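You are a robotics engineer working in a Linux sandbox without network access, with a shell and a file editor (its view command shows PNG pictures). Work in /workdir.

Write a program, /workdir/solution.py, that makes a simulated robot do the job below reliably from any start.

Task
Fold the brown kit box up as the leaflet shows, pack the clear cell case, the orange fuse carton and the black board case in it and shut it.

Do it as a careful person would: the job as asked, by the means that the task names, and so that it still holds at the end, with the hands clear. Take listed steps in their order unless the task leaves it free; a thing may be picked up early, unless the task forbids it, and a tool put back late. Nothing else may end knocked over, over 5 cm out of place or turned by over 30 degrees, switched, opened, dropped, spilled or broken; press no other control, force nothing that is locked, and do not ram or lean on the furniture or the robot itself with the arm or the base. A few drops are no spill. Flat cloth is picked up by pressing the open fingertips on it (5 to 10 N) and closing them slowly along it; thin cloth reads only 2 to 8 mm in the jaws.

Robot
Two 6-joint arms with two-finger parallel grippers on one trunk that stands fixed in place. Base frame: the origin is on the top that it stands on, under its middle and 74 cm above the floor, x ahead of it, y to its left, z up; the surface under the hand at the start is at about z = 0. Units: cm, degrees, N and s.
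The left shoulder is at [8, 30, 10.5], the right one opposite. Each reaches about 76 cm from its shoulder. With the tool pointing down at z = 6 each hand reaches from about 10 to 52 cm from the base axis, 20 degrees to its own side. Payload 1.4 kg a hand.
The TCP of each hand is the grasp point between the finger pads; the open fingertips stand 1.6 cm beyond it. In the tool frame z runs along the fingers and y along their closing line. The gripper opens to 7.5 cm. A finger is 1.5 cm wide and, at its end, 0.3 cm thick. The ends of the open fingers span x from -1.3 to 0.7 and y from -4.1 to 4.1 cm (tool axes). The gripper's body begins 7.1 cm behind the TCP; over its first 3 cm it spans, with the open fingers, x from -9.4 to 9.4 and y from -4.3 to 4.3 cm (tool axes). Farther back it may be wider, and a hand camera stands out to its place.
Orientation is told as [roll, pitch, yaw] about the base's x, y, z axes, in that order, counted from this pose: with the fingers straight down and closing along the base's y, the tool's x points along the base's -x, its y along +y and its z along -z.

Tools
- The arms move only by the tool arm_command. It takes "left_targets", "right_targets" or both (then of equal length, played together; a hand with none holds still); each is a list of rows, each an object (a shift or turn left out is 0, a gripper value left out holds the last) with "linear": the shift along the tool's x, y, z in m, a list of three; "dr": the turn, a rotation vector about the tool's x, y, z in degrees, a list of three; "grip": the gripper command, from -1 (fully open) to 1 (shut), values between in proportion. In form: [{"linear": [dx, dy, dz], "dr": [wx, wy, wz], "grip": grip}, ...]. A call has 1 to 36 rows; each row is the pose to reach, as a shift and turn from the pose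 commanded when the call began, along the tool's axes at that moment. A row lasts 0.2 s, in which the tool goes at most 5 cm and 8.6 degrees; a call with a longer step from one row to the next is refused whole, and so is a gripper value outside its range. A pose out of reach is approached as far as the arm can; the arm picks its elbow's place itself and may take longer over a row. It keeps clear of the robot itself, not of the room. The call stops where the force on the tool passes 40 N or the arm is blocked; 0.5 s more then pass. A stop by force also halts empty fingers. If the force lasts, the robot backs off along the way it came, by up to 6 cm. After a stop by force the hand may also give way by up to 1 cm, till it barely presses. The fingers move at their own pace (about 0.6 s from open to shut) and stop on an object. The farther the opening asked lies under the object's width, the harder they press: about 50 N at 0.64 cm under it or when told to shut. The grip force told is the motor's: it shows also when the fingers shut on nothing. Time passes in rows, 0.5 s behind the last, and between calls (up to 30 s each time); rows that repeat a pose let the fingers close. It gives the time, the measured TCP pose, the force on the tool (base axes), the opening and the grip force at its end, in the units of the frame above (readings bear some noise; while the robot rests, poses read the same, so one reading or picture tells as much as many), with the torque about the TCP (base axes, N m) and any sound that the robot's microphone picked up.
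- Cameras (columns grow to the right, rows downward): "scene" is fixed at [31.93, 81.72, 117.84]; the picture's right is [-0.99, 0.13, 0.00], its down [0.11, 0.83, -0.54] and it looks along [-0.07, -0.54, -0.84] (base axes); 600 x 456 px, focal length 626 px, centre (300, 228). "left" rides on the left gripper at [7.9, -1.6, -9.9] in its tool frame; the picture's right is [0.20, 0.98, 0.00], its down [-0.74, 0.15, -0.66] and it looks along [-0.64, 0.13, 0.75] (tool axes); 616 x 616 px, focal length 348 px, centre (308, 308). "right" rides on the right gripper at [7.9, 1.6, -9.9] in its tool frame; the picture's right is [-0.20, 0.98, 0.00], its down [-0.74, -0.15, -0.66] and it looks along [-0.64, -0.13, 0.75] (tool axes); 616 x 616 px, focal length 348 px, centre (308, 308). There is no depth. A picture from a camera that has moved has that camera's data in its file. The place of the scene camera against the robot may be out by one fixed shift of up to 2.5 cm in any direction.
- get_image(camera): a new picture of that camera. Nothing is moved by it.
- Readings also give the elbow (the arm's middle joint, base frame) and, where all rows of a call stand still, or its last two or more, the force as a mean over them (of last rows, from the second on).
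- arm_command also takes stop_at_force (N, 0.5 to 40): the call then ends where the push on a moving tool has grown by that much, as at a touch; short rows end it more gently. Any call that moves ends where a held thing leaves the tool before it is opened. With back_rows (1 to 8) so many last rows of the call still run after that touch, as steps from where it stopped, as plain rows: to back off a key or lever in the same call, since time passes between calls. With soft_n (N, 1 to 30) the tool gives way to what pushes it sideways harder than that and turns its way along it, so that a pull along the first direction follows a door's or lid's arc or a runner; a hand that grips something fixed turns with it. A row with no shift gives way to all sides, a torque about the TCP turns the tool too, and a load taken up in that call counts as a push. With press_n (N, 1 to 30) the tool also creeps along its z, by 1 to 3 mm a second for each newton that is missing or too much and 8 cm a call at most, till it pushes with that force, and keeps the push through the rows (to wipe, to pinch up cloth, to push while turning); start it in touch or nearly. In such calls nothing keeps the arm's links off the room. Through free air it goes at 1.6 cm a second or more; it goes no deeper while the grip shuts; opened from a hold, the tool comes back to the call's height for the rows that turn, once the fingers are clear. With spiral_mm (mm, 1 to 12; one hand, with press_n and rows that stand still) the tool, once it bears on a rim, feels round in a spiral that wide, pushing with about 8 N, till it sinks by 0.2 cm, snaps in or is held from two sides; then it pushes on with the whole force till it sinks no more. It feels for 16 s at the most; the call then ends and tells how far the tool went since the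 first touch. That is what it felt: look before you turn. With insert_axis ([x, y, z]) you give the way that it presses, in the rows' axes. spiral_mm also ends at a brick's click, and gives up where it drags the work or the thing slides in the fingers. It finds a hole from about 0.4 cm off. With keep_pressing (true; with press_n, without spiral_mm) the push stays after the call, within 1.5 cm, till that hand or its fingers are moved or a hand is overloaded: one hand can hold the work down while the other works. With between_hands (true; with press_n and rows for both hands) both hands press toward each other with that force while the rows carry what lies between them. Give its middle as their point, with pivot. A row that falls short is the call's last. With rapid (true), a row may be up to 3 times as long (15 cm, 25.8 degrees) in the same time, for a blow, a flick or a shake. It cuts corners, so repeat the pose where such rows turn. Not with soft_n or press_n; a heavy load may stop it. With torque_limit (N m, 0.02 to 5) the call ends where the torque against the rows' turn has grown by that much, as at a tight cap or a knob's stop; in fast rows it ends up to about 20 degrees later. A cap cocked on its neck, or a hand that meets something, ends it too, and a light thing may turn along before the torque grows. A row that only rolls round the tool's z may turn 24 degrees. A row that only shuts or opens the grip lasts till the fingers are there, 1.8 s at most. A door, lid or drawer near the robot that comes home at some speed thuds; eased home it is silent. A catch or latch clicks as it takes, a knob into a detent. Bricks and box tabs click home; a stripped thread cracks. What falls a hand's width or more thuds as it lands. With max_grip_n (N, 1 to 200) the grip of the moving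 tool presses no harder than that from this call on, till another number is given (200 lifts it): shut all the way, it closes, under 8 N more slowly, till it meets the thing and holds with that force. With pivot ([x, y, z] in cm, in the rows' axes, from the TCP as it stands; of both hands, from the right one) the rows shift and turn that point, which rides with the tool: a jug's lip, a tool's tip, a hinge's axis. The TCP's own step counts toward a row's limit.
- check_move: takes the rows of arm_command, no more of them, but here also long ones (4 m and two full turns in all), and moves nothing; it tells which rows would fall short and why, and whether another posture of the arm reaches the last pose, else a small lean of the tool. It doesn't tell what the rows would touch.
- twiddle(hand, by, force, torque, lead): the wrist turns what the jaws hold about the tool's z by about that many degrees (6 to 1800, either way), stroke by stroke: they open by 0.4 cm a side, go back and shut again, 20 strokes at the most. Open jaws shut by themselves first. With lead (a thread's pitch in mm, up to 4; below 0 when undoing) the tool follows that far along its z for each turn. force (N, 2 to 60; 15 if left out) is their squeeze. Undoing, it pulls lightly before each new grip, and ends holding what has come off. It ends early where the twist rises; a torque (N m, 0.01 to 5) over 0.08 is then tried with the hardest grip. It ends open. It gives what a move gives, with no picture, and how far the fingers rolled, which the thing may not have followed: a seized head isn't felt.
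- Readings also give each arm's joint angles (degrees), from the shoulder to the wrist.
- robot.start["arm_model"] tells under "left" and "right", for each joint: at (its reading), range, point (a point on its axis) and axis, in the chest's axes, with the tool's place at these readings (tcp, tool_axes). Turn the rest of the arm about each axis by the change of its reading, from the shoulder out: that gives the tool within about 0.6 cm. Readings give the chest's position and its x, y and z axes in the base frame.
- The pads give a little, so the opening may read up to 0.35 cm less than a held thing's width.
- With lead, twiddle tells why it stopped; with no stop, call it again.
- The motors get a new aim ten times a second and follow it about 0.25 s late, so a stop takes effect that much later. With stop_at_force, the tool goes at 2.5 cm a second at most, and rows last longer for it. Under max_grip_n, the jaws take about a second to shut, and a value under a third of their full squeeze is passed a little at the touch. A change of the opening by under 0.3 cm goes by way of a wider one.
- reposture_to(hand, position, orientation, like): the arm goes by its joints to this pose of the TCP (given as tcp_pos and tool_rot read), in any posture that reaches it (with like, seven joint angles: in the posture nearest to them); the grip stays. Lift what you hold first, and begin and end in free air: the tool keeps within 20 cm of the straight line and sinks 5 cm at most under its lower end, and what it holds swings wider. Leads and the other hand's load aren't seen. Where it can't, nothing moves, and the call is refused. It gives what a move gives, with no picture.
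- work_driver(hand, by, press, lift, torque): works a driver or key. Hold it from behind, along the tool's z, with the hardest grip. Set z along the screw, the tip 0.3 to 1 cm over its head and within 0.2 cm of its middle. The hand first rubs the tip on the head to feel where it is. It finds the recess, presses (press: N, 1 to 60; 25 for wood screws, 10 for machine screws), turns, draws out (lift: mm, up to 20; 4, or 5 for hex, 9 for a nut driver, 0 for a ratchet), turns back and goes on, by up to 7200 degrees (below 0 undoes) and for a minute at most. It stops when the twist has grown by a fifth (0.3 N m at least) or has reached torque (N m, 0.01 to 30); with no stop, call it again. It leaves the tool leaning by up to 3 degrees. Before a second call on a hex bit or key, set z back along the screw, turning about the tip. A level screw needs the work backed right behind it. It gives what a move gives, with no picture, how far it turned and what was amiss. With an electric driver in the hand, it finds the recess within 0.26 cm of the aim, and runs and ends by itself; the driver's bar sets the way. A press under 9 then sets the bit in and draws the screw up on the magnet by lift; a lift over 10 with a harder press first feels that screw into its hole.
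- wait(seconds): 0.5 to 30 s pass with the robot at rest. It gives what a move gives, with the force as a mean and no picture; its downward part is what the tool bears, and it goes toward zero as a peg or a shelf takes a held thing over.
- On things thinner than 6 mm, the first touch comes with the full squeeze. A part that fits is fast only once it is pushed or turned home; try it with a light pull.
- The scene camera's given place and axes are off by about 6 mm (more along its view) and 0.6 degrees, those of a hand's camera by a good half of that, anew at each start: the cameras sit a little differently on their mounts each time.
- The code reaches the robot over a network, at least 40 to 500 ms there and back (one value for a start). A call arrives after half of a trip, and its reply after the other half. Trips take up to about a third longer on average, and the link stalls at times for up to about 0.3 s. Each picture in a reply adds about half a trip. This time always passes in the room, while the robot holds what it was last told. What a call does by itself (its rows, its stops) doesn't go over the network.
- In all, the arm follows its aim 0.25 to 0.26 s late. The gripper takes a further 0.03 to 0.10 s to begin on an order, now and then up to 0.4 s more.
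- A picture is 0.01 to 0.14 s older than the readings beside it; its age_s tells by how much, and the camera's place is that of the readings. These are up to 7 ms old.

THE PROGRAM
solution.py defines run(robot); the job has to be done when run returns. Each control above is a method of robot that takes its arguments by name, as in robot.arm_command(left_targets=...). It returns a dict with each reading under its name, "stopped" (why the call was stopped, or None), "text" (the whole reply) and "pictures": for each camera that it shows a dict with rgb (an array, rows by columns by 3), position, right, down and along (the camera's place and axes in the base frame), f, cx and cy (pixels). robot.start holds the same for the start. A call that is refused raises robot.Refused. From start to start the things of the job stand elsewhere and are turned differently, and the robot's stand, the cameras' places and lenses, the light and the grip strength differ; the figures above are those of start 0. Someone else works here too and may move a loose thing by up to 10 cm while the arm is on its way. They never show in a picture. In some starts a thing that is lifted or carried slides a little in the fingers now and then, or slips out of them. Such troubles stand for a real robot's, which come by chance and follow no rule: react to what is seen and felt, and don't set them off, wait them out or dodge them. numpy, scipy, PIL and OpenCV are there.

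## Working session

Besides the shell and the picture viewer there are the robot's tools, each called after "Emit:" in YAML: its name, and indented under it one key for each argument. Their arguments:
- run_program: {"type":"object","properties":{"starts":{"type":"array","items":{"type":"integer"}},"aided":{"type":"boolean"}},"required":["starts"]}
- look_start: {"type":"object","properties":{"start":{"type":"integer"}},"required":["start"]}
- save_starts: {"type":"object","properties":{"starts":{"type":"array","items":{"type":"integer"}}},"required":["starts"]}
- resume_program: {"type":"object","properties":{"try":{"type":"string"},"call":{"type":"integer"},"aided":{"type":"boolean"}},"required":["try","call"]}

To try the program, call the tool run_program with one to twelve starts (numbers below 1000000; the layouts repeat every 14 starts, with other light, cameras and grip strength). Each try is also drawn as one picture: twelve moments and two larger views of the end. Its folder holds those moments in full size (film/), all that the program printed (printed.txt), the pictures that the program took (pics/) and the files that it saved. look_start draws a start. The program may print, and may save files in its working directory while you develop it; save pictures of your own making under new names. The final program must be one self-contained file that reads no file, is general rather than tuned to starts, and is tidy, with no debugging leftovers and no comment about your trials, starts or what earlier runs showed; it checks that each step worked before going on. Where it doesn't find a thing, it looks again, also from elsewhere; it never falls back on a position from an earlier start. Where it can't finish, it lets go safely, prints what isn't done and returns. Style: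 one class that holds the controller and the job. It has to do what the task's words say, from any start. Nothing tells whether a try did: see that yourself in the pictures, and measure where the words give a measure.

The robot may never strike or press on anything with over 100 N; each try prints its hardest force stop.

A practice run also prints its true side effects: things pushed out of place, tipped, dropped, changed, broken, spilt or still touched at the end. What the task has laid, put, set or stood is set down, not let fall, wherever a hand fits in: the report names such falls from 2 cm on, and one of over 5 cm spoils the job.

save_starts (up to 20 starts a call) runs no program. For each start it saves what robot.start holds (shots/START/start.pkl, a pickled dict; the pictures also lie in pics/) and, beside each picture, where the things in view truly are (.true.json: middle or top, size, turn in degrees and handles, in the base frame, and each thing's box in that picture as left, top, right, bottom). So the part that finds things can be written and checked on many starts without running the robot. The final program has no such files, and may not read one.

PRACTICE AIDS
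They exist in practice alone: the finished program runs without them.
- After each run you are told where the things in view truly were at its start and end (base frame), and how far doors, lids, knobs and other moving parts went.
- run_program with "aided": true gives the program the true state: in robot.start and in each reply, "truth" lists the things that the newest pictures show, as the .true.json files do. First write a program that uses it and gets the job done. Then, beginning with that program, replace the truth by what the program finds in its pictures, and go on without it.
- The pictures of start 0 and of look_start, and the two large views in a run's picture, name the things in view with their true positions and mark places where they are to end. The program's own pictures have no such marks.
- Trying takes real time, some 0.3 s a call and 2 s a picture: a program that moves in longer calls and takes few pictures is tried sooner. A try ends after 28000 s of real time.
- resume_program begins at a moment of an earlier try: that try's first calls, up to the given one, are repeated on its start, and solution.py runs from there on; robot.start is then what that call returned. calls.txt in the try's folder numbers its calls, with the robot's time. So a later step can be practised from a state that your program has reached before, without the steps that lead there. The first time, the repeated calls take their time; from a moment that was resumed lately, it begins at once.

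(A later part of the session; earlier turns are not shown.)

```bash
cd /workdir; for k in 112 113 114 115 116 117 118 119 120 121 123 125; do echo "== $k"; awk '/STEP 21/{f=1} /STEP 22/{f=0} f' runs/080_start$k/log.txt | grep -E "PLAN|  draw |swing|cradle|squeeze|tuck|press|SAW" | sed -E 's/^#[0-9]+ t[0-9]+ +//; s/ r \[[^]]*\] e\[([^]]*)\] F[^|]*\|/ R e[\1] |/' | cut -c1-150; done | head -150
```

```text
== 112
PLAN shut [  20.4   13.6 -162.2] 0.9 left [16.8 -4.5 13.7] [ 0.   0.3 -1. ] -1 hold[-2.5  6.   2.6][-0.  -0.6 -0.8] hold[ 7.2 -4.6  1.9][-0.4 -0.4 -0.
draw l [-2.9 -4.6 11. ] e[ 0.2 -0.1 -0.1] F[1. 2. 5.] w6.8 | lid=38 back=91
swing f5 l [-4.8 -4.8  9.2] e[ 0.4 -0.3 -0.3] F[-2.  2.  4.] w6.8 | lid=60
cradle l [-3.  -4.8  8.3] e[ 0.1 -0.3 -0.2] F[ 2. -1. -2.] w6.0 R e[-0.5  0.1  0.1] | flap=68 box[  20.8   13.2 -164. ]
squeeze l [-1.9 -4.9  7.7] e[ 1.  -0.4 -0.3] F[-2.  0.  1.] w5.6 R e[-0.6  0.1  0.2] | flap=104 lid=63 back=89
squeeze l [-2.2 -4.9  7.4] e[ 0.3 -0.4 -0.2] F[ 1. -2. -0.] w4.8 R e[-0.5  0.   0.2] | flap=108 lid=68 back=86
squeeze l [-1.9 -5.   7.3] e[ 0.2 -0.5 -0.1] F[-1.  0.  4.] w3.7 R e[-0.4 -0.   0.2] | flap=124 lid=70 back=84
tuck l [-2.6 -4.9  4.8] e[ 0.1 -0.4  0. ] F[ 2. -0.  4.] w3.7 R e[-0.4 -0.   0.2] | lid=85 back=86 RBE=89 box[  20.7   13.2 -163. ]
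press l [-3.5 -4.9  4.4] e[ 0.4 -0.4 -0.2] F[-2.  1.  7.] w5.4 R e[-0.2 -0.1  0.1] | flap=86 lid=94 back=89
SAW back 85/87±0.7 lid 94/94±0.9 flap 88/85±6.2 | back=87
SAW back 86/87±0.8 lid 92/94±1.0 flap 88/85±6.2 | 
== 113
PLAN shut [  25.1    2.3 -179.8] 1.1 right [16.8  4.5 13.7] [ 0.  -0.3 -1. ] 1 hold[-2.5 -6.   2.5][ 0.   0.6 -0.8] hold[7.  4.5 1.9][-0.5  0.  -0.9]
draw R e[ 0.3 -0.  -0.5] | lid=40 back=91
swing f3 R e[ 0.6  0.1 -0.5] | lid=60
cradle R e[ 0.1  0.2 -0.4] | flap=70
squeeze R e[ 1.2  0.2 -0.4] | lid=62 flap=106
squeeze R e[ 0.4  0.2 -0.4] | lid=66 flap=110 back=89
squeeze R e[ 0.3  0.2 -0.1] | flap=126
tuck R e[ 0.4  0.1 -0.1] | LBE=89 lid=85 back=86
press R e[ 1.   0.2 -0.3] | lid=95 flap=85 back=88
SAW back 87/87±0.7 lid 92/95±1.1 flap 88/85±6.2 | 
SAW back 89/87±0.8 lid 77/95±1.2 flap 77/85±2.2 | 
== 114
PLAN shut [  20.9   13.3 -160.7] 1.2 left [16.8 -4.5 13.7] [ 0.  0. -1.] -1 hold[-2.5  6.   2.6][-0.  -0.6 -0.8] hold[ 7.2 -4.6  1.9][-0.4 -0.4 -0.8]
draw l [-2.8 -4.3 10.9] e[ 0.4  0.2 -0.2] F[1. 2. 4.] w6.8 | back=91 LW=105 lid=38
swing f5 l [-4.9 -4.4  9. ] e[ 0.3  0.1 -0.5] F[-2.  2.  1.] w6.8 | lid=60 RBE=90
cradle l [-3.  -4.4  8.2] e[ 0.1  0.1 -0.4] F[ 3. -2. -2.] w6.0 R e[-0.4  0.2  0.1] | flap=68
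squeeze l [-2.  -4.5  7.7] e[ 0.9 -0.  -0.3] F[ 0. -2.  0.] w5.5 R e[-0.5  0.2  0.1] | back=89 lid=62 flap=102
squeeze l [-2.2 -4.5  7.3] e[ 0.3 -0.  -0.3] F[ 1. -2.  0.] w4.8 R e[-0.5  0.2  0.1] | lid=66 flap=107
squeeze l [-1.8 -4.5  7.3] e[ 0.3  0.  -0.2] F[-1. -1.  2.] w4.2 R e[-0.4  0.2  0.1] | back=86 flap=120
tuck l [-2.2 -4.5  4.7] e[ 0.5  0.  -0.1] F[ 1. -2.  4.] w3.8 R e[-0.4  0.2  0.1] | LBE=89 lid=84 flap=128
press l [-3.5 -4.4  4.3] e[ 0.4  0.1 -0.2] F[-2.  2.  8.] w5.4 R e[-0.2 -0.  -0. ] | back=90 lid=93 flap=88
SAW back 92/87±1.4 lid 86/92±1.4 flap 75/87±6.2 | back=87
SAW back 89/87±0.7 lid 90/92±0.9 flap 75/87±6.2 | 
== 115
PLAN shut [  24.7    3.9 -179.6] 0.9 right [16.8  4.5 13.7] [ 0.  -0.3 -1. ] 1 hold[-2.5 -6.   2.5][ 0.   0.6 -0.8] hold[6.8 4.5 2.1][-0.5  0.  -0.9]
draw R e[ 0.2  0.1 -0.4] | back=91 lid=39 RBE=90
swing f2 R e[ 0.7  0.1 -0.5] | lid=60
cradle R e[-0.   0.2 -0.4] | flap=67 lid=62 box[  25.6    3.4 -180. ]
squeeze R e[ 0.9  0.3 -0.4] | flap=105
squeeze R e[ 0.3  0.2 -0.3] | flap=110 lid=65
squeeze R e[ 0.   0.2 -0.1] | back=89 flap=124
tuck R e[ 0.2  0.2 -0.2] | flap=126 lid=83
press R e[ 1.   0.3 -0.2] | inner=98 back=87 flap=84 lid=96 LBE=89 box[ 25.7   3.3 179. ]
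SAW back 87/87±0.8 lid 91/96±1.1 flap 88/84±6.2 | 
SAW back 89/87±0.8 lid 90/96±1.3 flap 88/84±6.2 | 
== 116
PLAN shut [  22.4   12.5 -160.9] 1.4 left [16.8 -4.5 13.7] [ 0.   0.3 -1. ] -1 hold[-2.5  6.   2.6][-0.  -0.6 -0.8] hold[ 7.2 -4.6  1.9][-0.4 -0.4 -0.
draw l [-2.7 -4.6 11. ] e[ 0.4 -0.1 -0.1] F[1. 4. 6.] w6.9 | back=91 lid=37 LW=107
swing f5 l [-4.7 -4.6  9.1] e[ 0.5 -0.1 -0.4] F[-5.  3.  5.] w6.9 | lid=61
cradle l [-3.  -4.7  8.2] e[ 0.  -0.2 -0.3] F[1. 1. 1.] w6.0 R e[-0.4  0.1  0.1] | flap=67 lid=62
squeeze l [-2.1 -5.   7.7] e[ 0.7 -0.5 -0.3] F[ 2. -2. -2.] w5.6 R e[-0.6  0.1  0.2] | back=89 flap=102 lid=64
squeeze l [-2.2 -4.9  7.3] e[ 0.3 -0.4 -0.3] F[ 1. -2. -1.] w4.8 R e[-0.5  0.1  0.1] | back=85 flap=106 lid=70 box[  22.3   13.2 -162. ]
squeeze l [-1.9 -4.9  7.3] e[ 0.2 -0.4 -0.1] F[-3.  1.  4.] w3.9 R e[-0.4  0.1  0.1] | back=84 flap=122
tuck l [-2.5 -4.8  4.7] e[ 0.2 -0.3 -0.1] F[ 0. -0.  4.] w3.9 R e[-0.4  0.1  0.1] | back=86 flap=126 lid=86
press l [-3.3 -4.7  4.6] e[ 0.5 -0.2 -0. ] F[-2.  1. 10.] w5.5 R e[-0.1 -0.1  0. ] | back=89 flap=86 lid=94
SAW back 88/87±0.7 lid 90/94±1.2 flap 88/85±6.2 | back=87
SAW back 90/87±0.7 lid 83/94±0.7 flap 75/85±6.1 | 
== 117
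PLAN shut [  24.5    2.1 -179.4] 1.3 left [16.8 -4.5 13.7] [ 0.   0.3 -1. ] -1 hold[-2.5  6.   2.6][-0.  -0.6 -0.8] hold[ 7.  -4.5  1.9][-0.5  0.  -0.
draw l [-2.9 -4.6 10.9] e[ 0.3 -0.1 -0.2] F[1. 1. 5.] w6.8 | back=91 lid=38
swing f3 l [-4.4 -4.7  9.1] e[ 0.8 -0.2 -0.5] F[-0.  1.  3.] w6.8 | lid=58
cradle l [-2.9 -4.7  8.2] e[ 0.1 -0.2 -0.4] F[ 1. -1.  1.] w6.0 R e[-0.4 -0.1  0.2] | lid=62 flap=71 box[  25.    3. -180.]
squeeze l [-1.8 -4.8  7.6] e[ 1.1 -0.3 -0.3] F[ 1. -2. -1.] w5.5 R e[-0.6 -0.   0.2] | back=89 flap=105
squeeze l [-2.3 -4.8  7.3] e[ 0.3 -0.3 -0.3] F[ 5. -3. -1.] w4.8 R e[-0.5 -0.   0.2] | lid=67 flap=109
squeeze l [-2.  -4.8  7.3] e[ 0.1 -0.3 -0.1] F[-1.  0.  3.] w3.9 R e[-0.5 -0.   0.2] | back=87 flap=124
tuck l [-2.5 -4.7  4.6] e[ 0.2 -0.2 -0.2] F[ 2. -2.  3.] w3.9 R e[-0.4 -0.   0.2] | LBE=89 RBE=89 lid=86
press l [-3.  -4.8  4.4] e[ 0.9 -0.3 -0.2] F[-3.  2.  8.] w5.4 R e[-0.1 -0.   0. ] | LBE=91 back=88 lid=95 flap=85 box[  24.9    3.1 -179. ]
SAW back 89/87±0.7 lid 84/95±0.7 flap 75/85±6.2 | LBE=89
SAW back 89/87±0.7 lid 85/95±0.7 flap 76/85±6.2 | 
== 118
PLAN shut [  24.7    1.4 -179.6] 0.6 left [16.8 -4.5 13.7] [ 0.   0.3 -1. ] -1 hold[-2.5  6.   2.6][-0.  -0.6 -0.8] hold[ 7.2 -4.5  2. ][-0.3 -0.2 -0.
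draw l [-2.7 -4.7 11.2] e[ 0.5 -0.2  0.1] F[3. 1. 5.] w6.8 | LBE=90 back=91 lid=36 LW=104
swing f3 l [-4.8 -4.7  9.1] e[ 0.4 -0.2 -0.4] F[-2.  2.  1.] w6.8 | lid=60
cradle l [-3.  -4.8  8.1] e[ 0.  -0.3 -0.4] F[ 2. -1. -1.] w6.0 R e[-0.4  0.3 -0.2] | lid=63 flap=65 box[  25.1    2.4 -180. ]
squeeze l [-1.9 -4.8  7.6] e[ 0.9 -0.3 -0.3] F[-0. -2. -0.] w5.5 R e[-0.5  0.4 -0.2] | back=88 lid=66 flap=101
squeeze l [-2.1 -4.8  7.4] e[ 0.4 -0.3 -0.3] F[ 1. -2. -0.] w4.7 R e[-0.4  0.3 -0.2] | back=83 lid=72 flap=104
squeeze l [-1.9 -4.8  7.3] e[ 0.2 -0.3 -0.1] F[ 0. -2.  3.] w3.7 R e[-0.4  0.3 -0.3] | RBE=89 flap=121
tuck l [-2.2 -4.7  6.1] e[ 0.5 -0.2  1.3] F[-2. -1. 10.] w3.7 R e[-0.4  0.3 -0.3] | lid=76 flap=124
press l [-2.6 -4.7  6.8] e[ 1.2 -0.2  2.2] F[ 2. -2. 23.] w5.4 R e[-0.1  0.2 -0.3] | back=88 lid=74 flap=81 LW=104
SAW back 47/45±1.5 lid 42/42±1.6 flap 72/53±5.6 | LBE=85 back=45 lid=42 flap=53 LW=102
SAW back 46/45±1.4 lid 41/42±1.3 flap 72/53±6.2 | 
== 119
PLAN shut [  25.1    3.4 -179.1] 1.3 right [16.8  4.5 13.7] [ 0.  -0.3 -1. ] 1 hold[-2.5 -6.   2.5][ 0.   0.6 -0.8] hold[7.  4.5 1.9][-0.5  0.  -0.9]
draw R e[ 0.6  0.3 -0.3] | back=91 lid=37 RBE=92
swing f2 R e[ 0.8  0.4 -0.4] | lid=58
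cradle R e[ 0.   0.5 -0.5] | lid=62 flap=69 RBE=90 box[  25.9    3.4 -179. ]
squeeze R e[ 1.   0.5 -0.4] | flap=102
squeeze R e[ 0.3  0.5 -0.4] | back=89 lid=66 flap=108
squeeze R e[ 0.2  0.5 -0.2] | flap=119
squeeze R e[ 0.4  0.5 -0.2] | flap=127
tuck R e[ 0.4  0.4 -0.2] | LBE=89 back=86 lid=85
press R e[ 0.8  0.5 -0.3] | LBE=92 back=89 lid=95 flap=85
SAW back 89/87±1.4 lid 90/94±1.4 flap 88/85±6.2 | LBE=89 back=87
SAW back 93/87±0.7 lid 86/94±0.9 flap 75/85±6.2 | 
== 120
PLAN shut [  25.2    2.2 -179.4] 1.3 left [16.8 -4.5 13.7] [ 0.   0.3 -1. ] -1 hold[-2.5  6.   2.6][-0.  -0.6 -0.8] hold[ 7.2 -4.6  1.9][-0.4 -0.4 -0.
draw l [-2.9 -4.5 10.7] e[ 0.2 -0.  -0.4] F[1. 3. 4.] w6.9 | back=91 lid=40
swing f3 l [-4.5 -4.6  9.1] e[ 0.7 -0.1 -0.4] F[-4.  3.  4.] w6.8 | lid=60
cradle l [-2.9 -4.8  8. ] e[ 0.2 -0.3 -0.5] F[ 5. -4. -3.] w6.0 R e[-0.3  0.   0. ] | lid=63 flap=66
squeeze l [-1.9 -4.8  7.6] e[ 0.9 -0.3 -0.4] F[ 0. -3.  0.] w5.6 R e[-0.4  0.1  0.1] | lid=66 flap=99
squeeze l [-2.3 -4.7  7.2] e[ 0.3 -0.2 -0.4] F[ 1. -2. -0.] w4.8 R e[-0.3  0.1  0. ] | back=87 lid=70 flap=103
squeeze l [-2.  -4.8  7.2] e[ 0.1 -0.3 -0.2] F[-2. -1.  2.] w3.7 R e[-0.2  0.  -0. ] | back=85 lid=72 flap=120
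tuck l [-2.7 -4.7  4.4] e[ 0.1 -0.2 -0.4] F[ 3. -4.  2.] w3.7 R e[-0.3  0.  -0. ] | lid=88
press l [-2.9 -4.9  4.5] e[ 0.9 -0.4 -0.1] F[-3.  2. 11.] w5.4 R e[-0.  -0.  -0.2] | back=89 LW=101 lid=94 flap=86 RW=101
SAW back 88/87±0.7 lid 85/94±0.7 flap 75/85±6.2 | back=87
SAW back 87/87±1.0 lid 87/94±0.8 flap 76/85±6.1 | 
== 121
PLAN shut [  25.    -1.6 -179.1] 1.5 right [16.8  4.5 13.7] [ 0.  -0.3 -1. ] 1 hold[-2.5 -6.   2.5][ 0.   0.6 -0.8] hold[7.2 4.6 1.9][-0.4  0.4 -0.8]
draw R e[-0.   0.  -0.5] | back=91 lid=42
swing f3 R e[ 0.5  0.1 -0.5] | lid=61
cradle R e[ 0.2  0.2 -0.5] | flap=68 box[  24.6   -1.9 -179. ]
squeeze R e[ 0.9  0.4 -0.4] | lid=64 flap=103
squeeze R e[ 0.3  0.4 -0.5] | back=88 lid=68 flap=108
squeeze R e[ 0.2  0.3 -0.2] | back=86 flap=124
tuck R e[ 0.2  0.3 -0.1] | LBE=89 lid=85 RBE=89 box[  24.8   -1.9 -180. ]
press R e[ 0.7  0.3 -0.2] | back=89 lid=94 flap=86 RBE=92 box[  24.8   -2.  -179. ]
SAW back 88/87±0.6 lid 91/94±0.9 flap 88/85±6.2 | back=87 RBE=89
SAW back 90/87±0.8 lid 89/94±1.1 flap 88/85±6.2 | 
== 123
PLAN shut [  22.4   13.  -161.3] 0.4 left [16.8 -4.5 13.7] [ 0.  0. -1.] -1 hold[-2.5  6.   2.6][-0.  -0.6 -0.8] hold[ 7.2 -4.6  1.9][-0.4 -0.4 -0.8]
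draw l [-2.6 -4.5 11. ] e[ 0.5  0.  -0.1] F[3. 1. 5.] w6.8 | lid=36 back=91
swing f8 l [-3.8 -5.   9.4] e[ 1.4 -0.5 -0.1] F[-1.  1.  9.] w6.9 | flap=56 lid=43 box[  24.4   13.1 -168. ]
cradle l [-0.8 -5.6  9.1] e[ 2.2 -1.1  0.5] F[ 3.  1. 12.] w6.2 R e[-0.5  0.2  0.1] | lid=45 back=74
squeeze l [ 0.  -5.5  8. ] e[ 2.9 -1.   0. ] F[ 5. -3.  1.] w5.6 R e[-1.7  0.2  0.8] | flap=62 lid=42
squeeze l [-0.7 -5.3  8. ] e[ 1.8 -0.8  0.4] F[ 4. -2.  4.] w4.8 R e[-0.6 -0.2  0.3] | lid=34 back=84 box[  24.9   13.2 -169. ]
squeeze l [ 0.4 -5.6  8.1] e[ 2.6 -1.1  0.7] F[ 4. -2. 11.] w3.7 R e[-0.4 -0.1  0.2] | lid=38 back=76 box[  25.1   13.2 -168. ]
tuck l [-0.6 -5.4  6.4] e[ 2.1 -0.9  1.7] F[ 5. -3.  9.] w3.8 R e[-0.4 -0.1  0.2] | flap=68 lid=54 box[  25.3   13.4 -167. ]
press l [-3.3 -4.6  4.3] e[ 0.6 -0.1 -0.3] F[-2.  2.  2.] w5.0 R e[-0.4 -0.2  0.2] | flap=79 lid=95 back=0 box[  33.    14.1 -169. ]
SAW back 86/20±4.5 lid 90/53±4.4 flap 88/58±6.2 | flap=58 lid=53 back=20 box[ 22.6  19.5 -75. ]
SAW back 80/28±2.7 lid 62/66±3.5 flap 74/62±4.5 | flap=62 lid=66 back=28 box[ 21.9  19.5 -81. ]
== 125
PLAN shut [ 24.8   5.3 172.3] 0.9 right [17.3  4.5 13.1] [ 0.2 -0.3 -0.9] 1 hold[-2.5 -6.   2.5][ 0.   0.6 -0.8] hold[7.  4.5 2.1][-0.3 -0.2 -0.9]
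draw R e[ 0.1  0.  -0.6] | lid=42 RBE=90
swing f3 R e[ 0.6  0.2 -0.5] | back=91 lid=60
cradle R e[ 0.2  0.4 -0.5] | flap=71 box[ 26.    5.2 173. ]
squeeze R e[ 0.9  0.4 -0.3] | lid=62 flap=102
squeeze R e[ 0.3  0.4 -0.4] | back=88 lid=67 flap=107
squeeze R e[ 0.3  0.4 -0.2] | back=86 flap=120
tuck R e[ 0.4  0.4 -0.2] | lid=85 flap=126
press R e[ 0.9  0.4 -0.3] | inner=97 lid=96 flap=84
SAW back 86/87±0.6 lid 93/95±1.2 flap 88/84±6.2 | 
SAW back 86/87±0.7 lid 93/95±1.0 flap 88/84±6.2 | 
```

```bash
cd /workdir; for k in 112 113 114 115 116 117 118 119 120 121 123 125; do echo "== $k"; awk '/STEP 14/{f=1} /STEP 18/{f=0} f' runs/080_start$k/log.txt | grep -E "sweep|SAW|raise|LET" | sed -E 's/^#[0-9]+ t[0-9]+ +//; s/ [lr] \[[^|]*\|/ |/' | tr '\n' ';' | cut -c1-520; echo; done
```

```text
== 112
sweep f11 | LW=172 tilt14 z1.7;SAW LW 95/102±1.0 back 1/14±0.5 |  tilt13 z1.6;LET GO Trouble('stopped in row 1 (right hand): the arm was blocked (hand on something outside); the commanded pose is now the measured one');SAW RW 11/12±1.5 back 14/15±0.5 | RW=12;sweep f3 | RW=65 tilt15 z1.8;SAW RW 59/54±2.0 back 15/15±0.8 | box[ 21.8  21.9 -45. ];sweep f8 | RW=165 tilt15 z1.8;SAW RW 97/99±1.3 back 18/15±2.0 | ;sweep f9 | flap=108 tilt16 z1.9;SAW flap 60/64±1.0 back 24/23±0.7 | back=23 box[ 23.5  19.9 -96. ];STEP 17 lid

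== 113
sweep f8 | LW=169 tilt13 z1.6;SAW LW 100/101±0.9 back 14/14±1.3 | ;sweep f3 | RW=50 tilt15 z1.8;SAW RW 43/46±1.8 back 16/15±0.8 | box[ 23.1  21.4 -41. ];sweep f10 | RW=172 tilt15 z1.8;SAW RW 97/103±0.9 back 17/15±1.7 | ;sweep f7 | flap=107 tilt16 z1.9;SAW flap 48/63±1.1 back 21/19±0.7 | back=19 box[ 25.5  19.5 -96. ];sweep f8 | flap=109 tilt19 z2.3;SAW flap 44/65±1.1 back 25/23±0.7 | back=23 box[ 25.8  20.6 -96. ];sweep f7 | flap=110 tilt20 z2.3;SAW flap 64/65±0.9 back 23/23±0.4 | back=23 box[  26.5   24.3 -100. ];

== 114
sweep f6 | LW=48 box[18.3  1.  37. ] tilt13 z1.5;SAW LW 46/43±1.8 back 1/13±0.6 |  tilt12 z1.5;sweep f16 | LW=172 tilt13 z1.6;SAW LW 95/103±0.7 back 1/13±1.0 |  tilt12 z1.5;sweep f3 |  tilt14 z1.7;SAW RW 2/1±3.0 back 14/14±0.3 | box[ 22.4  24.  -39. ];sweep f3 | RW=61 tilt15 z1.8;SAW RW 57/53±2.1 back 14/15±0.9 | ;sweep f9 | RW=165 tilt15 z1.8;SAW RW 89/99±1.1 back 14/15±0.7 | ;sweep f7 | flap=107 tilt15 z1.9;SAW flap 49/62±1.0 back 19/18±0.6 | back=18 box[ 25.5  20.7 -92. ];sweep f5 | flap=105 tilt18 z2.1;SAW flap

== 115
sweep f13 | LW=172 tilt13 z1.6;SAW LW 99/103±0.8 back 13/14±1.1 | ;sweep f3 | RW=52 tilt15 z1.8;SAW RW 54/48±2.2 back 15/15±0.7 | box[ 22.6  20.9 -41. ];sweep f10 | RW=170 tilt15 z1.8;SAW RW 99/102±0.9 back 17/15±3.5 | ;sweep f7 | flap=107 tilt15 z1.8;SAW flap 64/63±1.3 back 20/20±0.5 | back=20 box[  25.4   19.8 -101. ];STEP 17 lid raise_back cpu46 pics125;raise | back=91 lid=11 RBE=90;SAW back 48/47±0.5 | ;

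== 116
sweep f4 | LW=65 tilt15 z1.8;SAW LW 70/58±1.9 back 15/15±0.4 | box[15.6  9.1  2. ];sweep f10 | LW=172 tilt15 z1.9;SAW LW 104/102±1.0 back 16/15±0.9 | ;sweep f15 | RW=172 tilt16 z1.9;SAW RW 90/103±0.9 back 14/16±2.3 | ;sweep f8 | flap=108 tilt16 z2.0;SAW flap 44/63±1.0 back 25/23±0.7 | back=23 box[ 24.3  20.  -91. ];sweep f5 | flap=107 tilt20 z2.3;SAW flap 57/63±1.1 back 24/24±0.7 | back=24 box[ 24.9  21.5 -86. ];STEP 17 lid raise_back cpu40 pics111;raise | back=89 lid=7;SAW back 46/45±0.5 | ;

== 117
sweep f7 | LW=44 box[16.7  0.5 27. ] tilt14 z1.7;SAW LW 41/40±1.5 back 0/14±0.4 |  tilt13 z1.6;sweep f14 | LW=171 tilt14 z1.7;SAW LW 95/102±0.9 back 2/14±0.8 |  tilt13 z1.6;sweep f3 |  tilt14 z1.7;SAW RW 22/1±2.3 back 13/14±0.6 | ;sweep f3 | RW=51 tilt15 z1.8;SAW RW 49/46±1.6 back 15/14±0.5 | ;sweep f10 | RW=172 tilt15 z1.8;SAW RW 98/103±1.0 back 15/15±0.5 | ;sweep f7 | flap=107 tilt16 z1.9;SAW flap 61/62±0.8 back 23/21±0.6 | back=21 box[  24.6   20.6 -100. ];STEP 17 lid raise_back cpu44 pics128;raise | back=91 lid

== 118
sweep f7 | LW=49 tilt14 z1.7;SAW LW 50/49±1.9 back 14/14±0.6 | back=14;sweep f13 | LW=172 tilt14 z1.7;SAW LW 107/102±1.0 back 15/14±0.4 | ;sweep f10 | RW=170 tilt16 z1.9;SAW RW 93/102±1.3 back 16/16±1.1 | ;sweep f6 | flap=107 tilt17 z2.0;SAW flap 62/62±0.9 back 21/20±0.6 | back=20 box[ 24.6  20.  -97. ];STEP 17 lid raise_back cpu43 pics118;raise | back=91 lid=12;SAW back 47/46±0.5 | ;

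== 119
sweep f7 | LW=167 tilt13 z1.6;SAW LW 100/100±0.9 back 14/14±0.7 | ;sweep f3 | RW=60 tilt15 z1.8;SAW RW 11/52±1.4 back 15/15±0.3 | ;sweep f7 | RW=166 tilt15 z1.8;SAW RW 102/99±0.8 back 16/15±2.1 | back=15 box[ 23.   21.3 -42. ];sweep f8 | flap=108 tilt16 z1.9;SAW flap 66/63±0.9 back 22/21±0.6 | back=21 box[ 25.6  20.1 -97. ];STEP 17 lid raise_back cpu43 pics115;raise | back=91 lid=11;SAW back 47/47±0.5 | ;

== 120
sweep f6 | LW=50 tilt13 z1.6;SAW LW 54/48±1.6 back 13/14±0.5 | back=14;sweep f12 | LW=172 tilt14 z1.7;SAW LW 97/102±1.0 back 14/14±0.5 | ;sweep f3 | RW=62 tilt15 z1.8;SAW RW 55/52±1.2 back 14/15±0.6 | ;sweep f10 | RW=172 tilt15 z1.8;SAW RW 93/102±1.1 back 15/15±1.0 | ;sweep f8 | flap=105 tilt16 z1.9;SAW flap 62/62±1.1 back 18/18±0.7 | back=18 box[ 24.1  19.2 -94. ];STEP 17 lid raise_back cpu42 pics117;raise | back=91 lid=12;SAW back 46/46±0.4 | ;

== 121
sweep f5 | RW=48 tilt13 z1.6;SAW RW 50/47±1.5 back 13/13±0.4 | ;sweep f14 | RW=172 tilt13 z1.6;SAW RW 100/103±0.9 back 13/14±0.9 | ;sweep f3 | LW=49 tilt15 z1.8;SAW LW 44/44±1.4 back 14/15±0.7 | ;sweep f12 | LW=172 tilt15 z1.8;SAW LW 94/103±0.9 back 15/15±1.4 | ;sweep f7 | flap=105 tilt16 z1.9;SAW flap 42/62±1.1 back 24/22±0.7 | back=22 box[ 23.8 -19.8  96. ];sweep f8 | flap=110 tilt19 z2.3;SAW flap 38/65±1.0 back 22/22±0.6 | back=22 box[ 25.4 -24.2  99. ];sweep f8 | flap=110 tilt20 z2.3;SAW flap 64/66±1.6 back 22/

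== 123
sweep f5 | LW=62 tilt14 z1.7;SAW LW 57/52±1.6 back 1/14±0.5 |  tilt13 z1.6;sweep f11 | LW=168 tilt14 z1.7;SAW LW 102/100±1.0 back 14/14±0.7 | ;sweep f4 | RW=50 tilt15 z1.8;SAW RW 49/46±1.7 back 15/15±0.5 | ;sweep f11 | RW=172 tilt15 z1.8;SAW RW 70/103±0.8 back 15/15±0.9 | ;sweep f4 | RW=96 tilt15 z1.8;SAW RW 85/83±1.3 back 15/15±0.6 | ;sweep f7 | flap=106 tilt16 z1.9;SAW flap 65/62±5.8 back 23/21±0.5 | back=21 box[ 25.4  19.9 -95. ];STEP 17 lid raise_back cpu48 pics132;raise | lid=11 back=91;SAW back 47/47±0.5 | ;

== 125
sweep f12 | LW=172 tilt13 z1.6;SAW LW 97/102±0.9 back 13/14±1.0 | ;sweep f4 | RW=50 tilt15 z1.8;SAW RW 51/48±1.6 back 14/15±0.5 | ;sweep f11 | RW=172 tilt15 z1.8;SAW RW 94/102±0.9 back 13/15±3.5 | ;sweep f7 | flap=107 tilt16 z1.9;SAW flap 64/62±1.0 back 22/20±0.7 | back=20 box[  28.8   17.9 -105. ];STEP 17 lid raise_back cpu42 pics112;raise | LBE=90 back=91 lid=12 RBE=90;SAW back 48/46±0.6 | ;
```

```bash
cd /workdir; for k in 112 113 114 115 116 117 118 119 120 121 123 125; do echo "== $k"; awk '/STEP 18/{f=1} /STEP 21/{f=0} f' runs/080_start$k/log.txt | grep -E "lies" | sed -E 's/^#[0-9]+ t[0-9]+ +//' | tr '\n' ';' | cut -c1-420; echo; done; sed -n 1,60p src/05_box.py
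```

```text
== 112
lies [ -0.    5.  -10.6] truly [0.2 4.8 1.5] 0.0 0;lies [-0.3 -0.  -1.9] truly [-0.2  0.   1.7] -1.0 0;lies [-0.4 -5.1 -0.3] truly [-0.1 -4.9  1.4] 0.0 0;

== 113
lies [0.2 4.5 0.1] truly [-0.7  4.7  1.5] 0.0 0;lies [-0.9  0.1 -1.3] truly [-0.4 -0.1  1.7] 0.0 0;lies [ 0.2 -4.9 -0.8] truly [ 0.1 -4.7  1.4] 0.0 0;

== 114
lies [-0.2  4.8 -5.4] truly [-0.   4.8  1.5] -1.0 0;lies [-0.1 -0.1  0.7] truly [-0.1 -0.2  1.7] 0.0 0;lies [ -0.2  -3.4 -88.2] truly [-0.1 -4.9  1.4] 0.0 0;lies [ 1.2 -5.2 -0.7] truly [ 1.  -5.   1.4] 0.0 0;

== 115
lies [0.1 4.8 3. ] truly [0.3 4.7 1.5] 0.0 0;lies [-1.2 -4.8  0.8] truly [-0.1 -4.9  1.4] -1.0 0;

== 116
lies [-0.3  4.8 -5.2] truly [-0.2  4.9  1.5] -1.0 0;lies [ 31.   56.9 226. ] truly [30.2, 57.3, 1.4] -73.0 0;lies [ 0.2 -0.  -0.2] truly [ 0.2 -0.   1.7] 1.0 0;lies [ 0.1 -4.9 -0.6] truly [ 0.  -4.8  1.4] 0.0 0;

== 117
lies [-0.5  4.8 -3.5] truly [-0.3  4.8  1.5] 0.0 0;lies [ 0.3  0.  -0.4] truly [ 0.2 -0.   1.7] 0.0 0;lies [-0.2 -5.   0.7] truly [-0.2 -4.9  1.4] 1.0 0;

== 118
lies [-0.2  0.   0.6] truly [-0.1 -0.2  1.7] 0.0 0;lies [ 0.2 -5.4 -1. ] truly [ 0.3 -5.4  1.4] 0.0 0;

== 119
lies [-0.2  4.9  0.3] truly [0.1 5.  1.5] 0.0 0;lies [-0. -0.  0.] truly [ 0.  -0.1  1.7] 0.0 0;lies [-0.1 -5.1  0. ] truly [-0.1 -5.2  1.4] 0.0 0;

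== 120
lies [-0.4  0.1 -1.7] truly [0.  0.  1.7] 0.0 0;lies [ -0.4  -4.5 -78.1] truly [-0.1 -5.   1.4] -2.0 0;lies [ 0.1 -4.9 30. ] truly [-0.3 -4.9  1.4] -8.0 0;lies [ 0.5 -5.1 -9.1] truly [ 1.1 -4.9  1.4] 1.0 0;

== 121
lies [ -1.4   6.  -37.5] truly [-0.1  5.2  1.5] 0.0 0;lies [ 0.3 -0.  -0.6] truly [ 0.  -0.1  1.7] 0.0 0;lies [-1.  -4.7  1.2] truly [-0.  -4.6  1.4] 0.0 0;

== 123
lies [0.  4.8 0.9] truly [0.3 4.9 1.5] -1.0 0;lies [ 0.   0.1 -1. ] truly [-0.1  0.   1.7] 0.0 0;lies [ 0.2 -4.8  0.8] truly [ 0.  -4.9  1.4] 0.0 0;

== 125
lies [0.  4.9 1.2] truly [0.4 4.9 1.5] 0.0 0;lies [-0.2  0.3 -0.7] truly [-0.9  0.2  1.7] 0.0 0;lies [-0.4 -4.8  0.3] truly [-0.3 -4.9  1.4] 0.0 0;


# ---------------------------------------------------------------- the box
CARD = .3
SHUT = 165.                     # a lid that has come round this far is shut
SPRUNG = 38.                    # a lid whose own crease rests beyond this sets its wings down on the back ears
Panel = namedtuple('Panel', 'parent hinge outward outline')


def both_halves(half):
    return half + [(x, -y) for x, y in half[::-1]]


def cut_panels():
    """The blank as it lies flat: each panel with its parent, a point of its crease, the way it runs on, its outline."""
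    panels = {'floor': (None, (0, 0), X, both_halves([(6.4, 9.15), (-6.4, 9.15)])),
              'front': ('floor', (-6.4, 0), -X, both_halves([(-6.4, 9.15), (-10.33, 9.15)])),
              'rim': ('front', (-10.33, 0), -X, both_halves([(-10.33, 8.87), (-11.02, 8.86)])),
              'inner': ('rim', (-11.02, 0), -X, both_halves([(-11.02, 8.86), (-14.57, 8.59), (-14.58, 6.9), (-14.87, 6.7),
                                                             (-14.87, 3.5), (-14.58, 3.3)])),
              'back': ('floor', (6.4, 0), X, both_halves([(10.3, 8.95), (6.4, 8.95)])),
              'lid': ('back', (10.3, 0), X, both_halves([(22.13, 8.7), (10.3, 8.7)])),
              'flap': ('lid', (22.13, 0), X, both_halves([(25.15, 7.04), (22.13, 8.17)]))}
    for name, s in SIDE.items():
        def flip(points):
            return [(x, y * s) for x, y in points[::s]]
        side = name + ' side'
        panels[side] = ('floor', (0, 9.15 * s), Y * s, flip([(6.05, 9.15), (6.05, 13.03), (-6.05, 13.03), (-6.05, 9.15)]))
        panels[name + ' front ear'] = (side, (-6.05, 11 * s), -X, flip(
            [(-6.05, 9.45), (-6.05, 12.83), (-8.96, 12.83), (-11, 11.82), (-11, 9.45)]))
        panels[name + ' back ear'] = (side, (6.05, 11 * s), X, flip(
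            [(10.8, 9.45), (10.8, 11.81), (8.76, 12.82), (6.05, 12.82), (6.05, 9.45)]))
        panels[name + ' wing'] = ('lid', (17.3, 8.7 * s), Y * s, flip(
            [(21.44, 8.7), (20.27, 11.76), (14.37, 11.76), (12.78, 10.96), (11.44, 9.92), (10.84, 8.7)]))
    return {name: Panel(parent, vec(*hinge, CARD / 2), outward, np.array([(x, y, CARD / 2) for x, y in outline]))
            for name, (parent, hinge, outward, outline) in panels.items()}


PANELS = cut_panels()


def frame_of(pose):
    """Axes and origin of something that lies on the table at (x, y, yaw)."""
    return about(Z, pose[2]), vec(pose[0], pose[1], 0)


def distance(a, b):
    """How far two poses lie apart; four degrees count as a cm."""
    return np.linalg.norm((a - b)[..., :2], axis=-1) + np.abs(wrap((a - b)[..., 2])) / 4


def panel_frames(pose, folds):
    """For each panel, the turn and shift that take it from the flat blank to its place."""
    frames = {'floor': frame_of(pose)}
    for name, panel in PANELS.items():
        if panel.parent:
            R, t = frames[panel.parent]
            fold = about(np.cross(panel.outward, Z), folds.get(name, 0.))
            frames[name] = R @ fold, t + R @ (panel.hinge - fold @ panel.hinge)
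    return frames
```

```bash
cd /workdir; awk '/STEP 14/{f=1} /STEP 16/{f=0} f' runs/080_start123/log.txt | grep -vE "slide|station" | cut -c1-190; grep -n "def ramp_ways" -A32 src/05_box.py; grep -n "def follow" -A32 src/10_motion.py;  grep -n "def lag" -A12 src/10_motion.py
```

```text
#502 t908 STEP 14 left wing fold_wing cpu34 pics88
#503 t908   item fuse scene 0.9 err [-0.1  0.6  3. ]
#503 t908   item cell scene 0.0 err [0. 0. 0.]
#503 t908   item board scene 0.0 err [0. 0. 0.]
#507 t918   see left True 61 4 d [ 0.1 -0.   0.1] err [-0.3  0.4  0.5] 
#515 t931   see left True 86 1 d [ 0.2 -0.5  0. ] err [-0.2  0.1  0.7] 
#515 t931 PLAN left wing [15.7  1.  29.7] 1.9 left [19.3 13.3  6. ] [-0.  -0.7 -0.7] 0 hold[19.3  0.2  0.3][ 0.   0.4 -0.9]
#521 t947   see right True 29 6 d [-0.2  0.   0.3] err [-0.4  0.1  1. ] 
#522 t948   take r [18.6  0.2  4. ] e[-0.   0.  -0.1] F[14.  3.  2.] w0.0 | 
#525 t952   see left None 18 10 d [0. 0. 0.] err [-0.4  0.1  1. ] 
#526 t953   take l [19.4 13.3  6. ] e[ 0.1  0.  -0. ] F[ 1. -1.  2.] w0.0 | 
#527 t956   under l [19.2 10.9  1. ] e[-0.1 -0.  -0.1] F[0. 1. 2.] w0.0 | 
#528 t957   down l [19.2 10.9  0.3] e[-0.1  0.  -0.2] F[1. 1. 2.] w0.0 | 
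#529 t958   fold_wing r [19.2  0.4  2.2] e[-0.1  0.2  0.6] F[-8. -3.  2.] w0.0 |  tilt3 z0.5
#530 t961   fold_wing r [18.9  0.6 -0.1] e[-0.4  0.4 -0.4] F[-1. -5. 24.] w0.0 | LW=26 lid=-0 back=14 RW=2 box[15.6  1.2 28. ] tilt14 z1.7
#544 t974   sweep f5 l [19.4  6.8  0.8] e[ 0.1 -0.2 -0.5] F[ 1. -2.  2.] w0.0 | LW=62 tilt14 z1.7
#546 t984   back l [19.2 10.6  6.6] e[-0.1  0.1 -0.1] F[-1. -1. -3.] w0.0 | LW=52 tilt14 z1.7
#552 t998   see left True 67 0 d [-0.3  0.4 -1.1] err [-0.4  0.4  0.9] {'LW': 57, 'back': 1}
#553 t998 SAW LW 57/52±1.6 back 1/14±0.5 |  tilt13 z1.6
#554 t998   item fuse scene 0.0 err [0. 0. 0.]
#554 t998   item cell scene 0.0 err [0. 0. 0.]
#554 t998   item board scene 0.0 err [0. 0. 0.]
#554 t998 PLAN left wing [15.2  1.5 28.9] 1.7 left [19.3 13.3  6. ] [-0.  -0.7 -0.7] 0 hold[19.3  0.2  0.3][ 0.2  0.4 -0.9]
#559 t1010   see right True 36 1 d [-0.1 -0.1 -0.1] err [-0.5  0.3  0.8] 
#560 t1011   take r [19.   0.3  2. ] e[-0.1  0.1 -0.2] F[-6. -3.  1.] w0.0 |  tilt13 z1.6
#563 t1015   see left True 36 0 d [0.1 0.  0. ] err [-0.5  0.3  0.8] 
#564 t1016   take l [19.2 13.2  5.7] e[-0.1 -0.  -0.3] F[-1.  1.  1.] w0.0 |  tilt13 z1.6
#565 t1018   under l [19.2 11.5  1.2] e[-0.1  0.   0.1] F[2. 3. 0.] w0.0 |  tilt13 z1.6
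#566 t1020   down l [19.1 11.5  0.5] e[-0.2  0.  -0. ] F[0. 1. 2.] w0.0 |  tilt13 z1.6
#567 t1021   fold_wing r [19.3  0.4  0.6] e[-0.   0.2  0.2] F[ 1. -0.  2.] w0.0 |  tilt13 z1.6
#568 t1023   fold_wing r [18.6  0.3 -0.4] e[-0.7  0.1 -0.7] F[-2. -5. 25.] w0.0 |  tilt14 z1.7
#581 t1035   sweep f11 l [19.6  6.7  0.7] e[ 0.3 -0.4 -0.5] F[2. 3. 7.] w0.0 | LW=168 tilt14 z1.7
#583 t1046   back l [19.2 10.6  6.6] e[-0.1  0.1 -0.1] F[-0. -2. -3.] w0.0 | LW=100 tilt14 z1.7
#589 t1060   see left True 64 0 d [-0.2 -0.1 -0.4] err [-0.5  0.3  0.4] {'LW': 102, 'back': 14}
#590 t1060 SAW LW 102/100±1.0 back 14/14±0.7 | 
#590 t1060 STEP 15 right wing fold_wing cpu37 pics100
#591 t1060   item fuse scene 0.0 err [0. 0. 0.]
#591 t1060   item cell scene 0.0 err [0. 0. 0.]
#591 t1060   item board scene 0.0 err [0. 0. 0.]
#594 t1066   see left True 73 1 d [ 0.1 -0.   0.3] err [-0.4  0.2  0.7] 
#607 t1085   see left True 110 3 d [-0.1 -0.1 -0.2] err [-0.4  0.4  0.6] 
#607 t1085 PLAN right wing [ 21.9  20.9 -40.4] 1.9 right [ 18.6 -13.3   6.1] [ 0.1  0.7 -0.7] 0 hold[18.3  2.3  0.3][ 0.4 -0.2 -0.9]
#610 t1089   see left None 17 14 d [0. 0. 0.] err [-0.4  0.4  0.6] 
#611 t1090   take l [17.5  2.4  4.5] e[ 0.   0.1 -0. ] F[ 0. -0.  2.] w0.0 | 
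#614 t1096   see right False 7 19 d [0. 0. 0.] err [-0.4  0.4  0.6] 
#615 t1096   see scene True 54 4 d [ 0. -0.  0.] err [-0.4  0.4  0.6] 
#616 t1097   take r [ 18.3 -13.3   5.7] e[-0.2 -0.  -0.4] F[-1. -3. -0.] w0.0 | 
#617 t1099   under r [ 18.4 -11.1   1. ] e[-0.1 -0.3 -0.2] F[ 0. -5. -0.] w0.0 | 
#618 t1100   down r [ 18.5 -10.9   0.6] e[-0.1 -0.1  0. ] F[-1.  1.  5.] w0.0 | 
#619 t1102   fold_wing l [18.2  2.4  1.9] e[0.  0.1 0.1] F[-0.  2.  2.] w0.0 |  tilt11 z1.9
#620 t1105   fold_wing l [17.3  2.  -0.4] e[-1.  -0.3 -0.7] F[ 0.  6. 26.] w0.0 | RW=24 box[ 22.1  20.5 -40. ] tilt15 z1.8
#636 t1120   sweep f4 r [18.4 -6.6  0.9] e[ 0.1  0.4 -0.4] F[ 1. -2.  2.] w0.0 | RW=50 tilt15 z1.8
#638 t1130   back r [ 18.4 -10.7   6.4] e[ 0.1 -0.2 -0.3] F[ 1. -0. -4.] w0.0 | RW=46 tilt15 z1.8
#644 t1146   see right True 37 21 d [-0.2  0.  -1.1] err [-0.4  0.4 -1.5] {'RW': 60, 'back': 17}
#647 t1150   see right True 44 16 d [-0.1 -0.2  1.6] err [-0.4  0.1  0.1] {'RW': 49, 'back': 15}
#648 t1150 SAW RW 49/46±1.7 back 15/15±0.5 | 
#649 t1150   item fuse scene 0.0 err [0. 0. 0.]
#649 t1150   item cell scene 0.0 err [0. 0. 0.]
#649 t1150   item board scene 0.0 err [0. 0. 0.]
#649 t1150 PLAN right wing [ 21.6  20.7 -39.9] 1.9 right [ 18.6 -13.3   6.1] [ 0.1  0.7 -0.7] 0 hold[18.3  2.3  0.3][ 0.4 -0.2 -0.9]
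#653 t1159   see left False 12 16 d [0. 0. 0.] err [-0.4  0.1  0.1] 
#654 t1159   see scene True 69 6 d [ 0.   0.  -0.1] err [-0.4  0.2 -0. ] 
#655 t1160   take l [17.3  2.3  4.7] e[-0.1  0.  -0.1] F[-0.  1.  2.] w0.0 | 
#658 t1166   see right False 3 15 d [0. 0. 0.] err [-0.4  0.2 -0. ] 
#659 t1166   see scene True 44 3 d [ 0.   0.1 -0. ] err [-0.4  0.3 -0.1] 
#660 t1167   take r [ 18.7 -13.3   6.1] e[ 0.1 -0.  -0. ] F[-0. -4.  1.] w0.0 | 
#661 t1169   under r [ 18.5 -11.    0.9] e[-0.  -0.3 -0.3] F[ 1. -4.  2.] w0.0 | 
#662 t1170   down r [ 18.5 -10.7   0.6] e[-0.  0. -0.] F[0. 0. 2.] w0.0 | 
#663 t1172   fold_wing l [18.2  2.3  1.8] e[-0. -0. -0.] F[-1.  1.  2.] w0.0 |  tilt9 z1.2
#664 t1175   fold_wing l [17.6  2.1 -0.4] e[-0.7 -0.2 -0.7] F[ 3.  5. 26.] w0.0 |  tilt15 z1.8
#682 t1191   sweep f11 r [18.6 -7.2  0.6] e[ 0.3 -0.1 -0.6] F[-0. -8.  7.] w0.0 | RW=172 tilt15 z1.8
#684 t1202   back r [ 18.4 -10.7   6.5] e[ 0.  -0.1 -0.3] F[ 2. -2. -2.] w0.0 | RW=103 tilt15 z1.8
#689 t1213   see right True 41 16 d [-0.   0.   0.2] err [-0.4  0.3  0.1] {'RW': 70, 'back': 15}
#690 t1213 SAW RW 70/103±0.8 back 15/15±0.9 | 
#691 t1213   item fuse scene 0.91 err [0.  0.6 3.5]
#691 t1213   item cell scene 0.0 err [0. 0. 0.]
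#691 t1213   item board scene 0.0 err [0. 0. 0.]
#691 t1213 PLAN right wing [ 21.6  20.9 -39.9] 1.9 right [ 18.6 -13.3   6.1] [ 0.1  0.7 -0.7] 0 hold[18.3  2.3  0.3][ 0.4 -0.2 -0.9]
#696 t1225   see left False 12 18 d [0. 0. 0.] err [-0.4  0.3  0.1] 
#697 t1225   see scene True 65 6 d [ 0. -0.  0.] err [-0.4  0.3  0.1] 
#698 t1226   take l [17.4  2.1  4.5] e[-0.1 -0.2 -0.2] F[-5. -1.  1.] w0.0 | 
#701 t1232   see right False 3 15 d [0. 0. 0.] err [-0.4  0.3  0.1] 
#702 t1232   see scene True 50 4 d [ 0. -0. -0.] err [-0.4  0.3  0.1] 
#703 t1233   take r [ 18.5 -13.2   6.1] e[-0.1  0.1 -0. ] F[1. 0. 2.] w0.0 | 
#704 t1236   under r [ 18.5 -11.    0.9] e[-0.  -0.3 -0.3] F[ 1. -4.  1.] w0.0 | 
#705 t1237   down r [ 18.6 -10.7   0.7] e[0.  0.1 0.1] F[ 1. -1.  2.] w0.0 | 
#706 t1238   fold_wing l [18.1  2.3  1.7] e[-0.1  0.  -0.1] F[-2.  1.  2.] w0.0 |  tilt9 z1.2
#707 t1242   fold_wing l [17.6  2.  -0.3] e[-0.7 -0.3 -0.6] F[ 3.  8. 27.] w0.0 |  tilt15 z1.8
#720 t1254   sweep f4 r [18.4 -6.7  0.8] e[ 0.   0.4 -0.4] F[ 1. -6.  0.] w0.0 | RW=96 tilt15 z1.8
#722 t1264   back r [ 18.4 -10.8   6.4] e[ 0.1 -0.2 -0.3] F[ 1. -0. -2.] w0.0 | RW=83 tilt15 z1.8
#727 t1273   see right None 0 6 d [0. 0. 0.] err [-0.4  0.3  0.1] {'RW': 97, 'back': 16}
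#730 t1277   see right True 63 8 d [ 0.1 -0.1 -0.2] err [-0.3  0.2 -0.2] {'RW': 85, 'back': 15}
#731 t1277 SAW RW 85/83±1.3 back 15/15±0.6 | 
291:def ramp_ways(hinge, push, raised, wing, roll, sway):
292-    """Sets the fingers as a ramp under a wing or the flap of the raised lid, and sweeps it over once the lid is flat."""
293-    angle, leans, overlaps = (152, (44, 25, 16), (1.6, 1.15, .85)) if wing else (100, (40, 28, -8), (1.7, 1.6, 1.6))
294-
295-    def at(a, newtons=0., shift=0 * Z):
296-        axes = slanted(push, np.interp(a, (38, 60, 105), leans), roll, sway)
297-        way = pushing(arc(hinge, push, a, 3.04), push, a, axes, np.interp(a, (45, 85, 130), overlaps),
298-                      newtons * normal(push, max(a, np.interp(a, (38, 78), (48, 78)))))
299-        sunk = max(.3 - (way.tip + finger_end(1) @ axes.T)[:, 2].min(), 0) * (a < 90)
300-        return way._replace(tip=way.tip + shift + sunk * Z)
301-
302-    R, t = tipped(1, -raised)
303-    edge = R @ arc(hinge, push, 0, 3.04) + t - .15 * Z
304-    low, high = np.split(at(38).tip + finger_end(1) @ at(38).axes.T, 2)
305-    beside_edge = low + (high - low) * ((edge - low)[:, 2:] / (high - low)[:, 2:]).clip(0, 9)
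306-    short = -np.clip(((beside_edge - edge) @ push).max() + .1, 0, 1) * push
307-    return {'under': [at(38, shift=shift) for shift in (5.5 * Z - 2.8 * push, .6 * Z - 2.8 * push, .6 * Z + short)],
308-            'down': [at(38, shift=short)],
309-            'sweep': [at(a, 7.5 if wing and a > 85 else 4.5) for a in (38, 50, 62, *range(75, angle - 15, 15), angle, angle)],
310-            'back': [at(a, shift=-.4 * push) for a in (*range(angle - 20, 85, -20), 75)] + [at(75, shift=5 * Z - push)]}
311-
312-
313-def lid_end(y, angle):
314-    """A point of the flap's crease; the lid turns first about the back wall's foot and then about its top."""
315-    return arc(vec(6.4, y, .15), -X, min(angle, 90), 3.9) + arc(0, -X, angle, 11.83)
316-
317-
318-def back_ways(y, roll, sway, first):
319-    """Raises the back wall by the lid's end. The first time it is laid back, for the wings to be folded on the table."""
320-    def at(a, newtons=0., shift=0 * Z):
321-        axes = slanted(-X, np.interp(a, (20, 90), (20, 12)), roll, sway)
322-        way = pushing(lid_end(y, a) + arc(0, -X, a, 3.02 * first), -X, a, axes, 1.8, newtons * normal(-X, a))
323-        return way._replace(tip=way.tip + shift)
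236:    def follow(self, hand, ways, most, step=1., slack=SLACK, patience=1):
237-        """Pushes something along ways in the box frame, with as much more or less force as keeps the fingers on them."""
238-        extra = 0.
239-        for way in between(self.aim[hand], placed(ways, self.pose), step, newtons=30):
240-            newtons = np.linalg.norm(way.force)
241-            push = way.force / max(newtons, 1e-6)
242-            for _ in range(patience):
243-                extra = np.clip(extra, -newtons, most - newtons)
244-                self.move({hand: [way._replace(force=push * (newtons + extra))]}, .5)
245-                if not newtons:
246-                    break
247-                behind, give = self.lag(hand, push)
248-                extra += .8 * (behind + slack) / give
249-                if behind + slack < .35:
250-                    break
251-
252-    def rise(self, hand, height):
253-        """Eases off and takes the fingertips straight up, as far as the other arm allows."""
254-        ways = [eased(self.aim[hand], up * Z) for up in np.linspace(0, max(height - self.aim[hand].tip[2], 0), 4)]
255-        gap = self.arms_apart(hand, self.angles(hand, *stacked(ways)[:2])[0], ways[0].width)
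256-        self.move({hand: ways[:np.argmin(np.r_[gap > min(gap[0] - .2, -.3), False])]})
257-
258-    def route(self, hand, goal, width):
259-        """Joint angles that lead to the goal through free air, or None."""
260-        points, start = self.obstacles(), self.wanted[hand]
261-
262-        def line(a, b):
263-            return np.linspace(a, b, int(np.abs((b - a) * SWING).max() / 2.5) + 2)[1:]
264-
265-        def free_part(q):
266-            near = np.min([ends[k] - .3 + np.abs((q - end) * SWING).max(1) / 15 for k, end in enumerate((start, goal))], 0)
267-            return np.argmin(np.r_[self.free_room(hand, q, width, points) > np.minimum(1.5, near), False])
268-
230:    def lag(self, hand, push):
231-        """How many cm the fingertips trail their aim along a push, and how many cm they give to each newton of it."""
232-        aim, q = self.aim[hand]._replace(force=push), self.wanted[hand]
233-        give = links(hand, q + self.strain(hand, q, stacked([aim]))[0])[0][5] - links(hand, q)[0][5]
234-        return (aim.tip - self.here(hand).tip) @ push, give @ push * 1.1
235-
236-    def follow(self, hand, ways, most, step=1., slack=SLACK, patience=1):
237-        """Pushes something along ways in the box frame, with as much more or less force as keeps the fingers on them."""
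238-        extra = 0.
239-        for way in between(self.aim[hand], placed(ways, self.pose), step, newtons=30):
240-            newtons = np.linalg.norm(way.force)
241-            push = way.force / max(newtons, 1e-6)
242-            for _ in range(patience):
```

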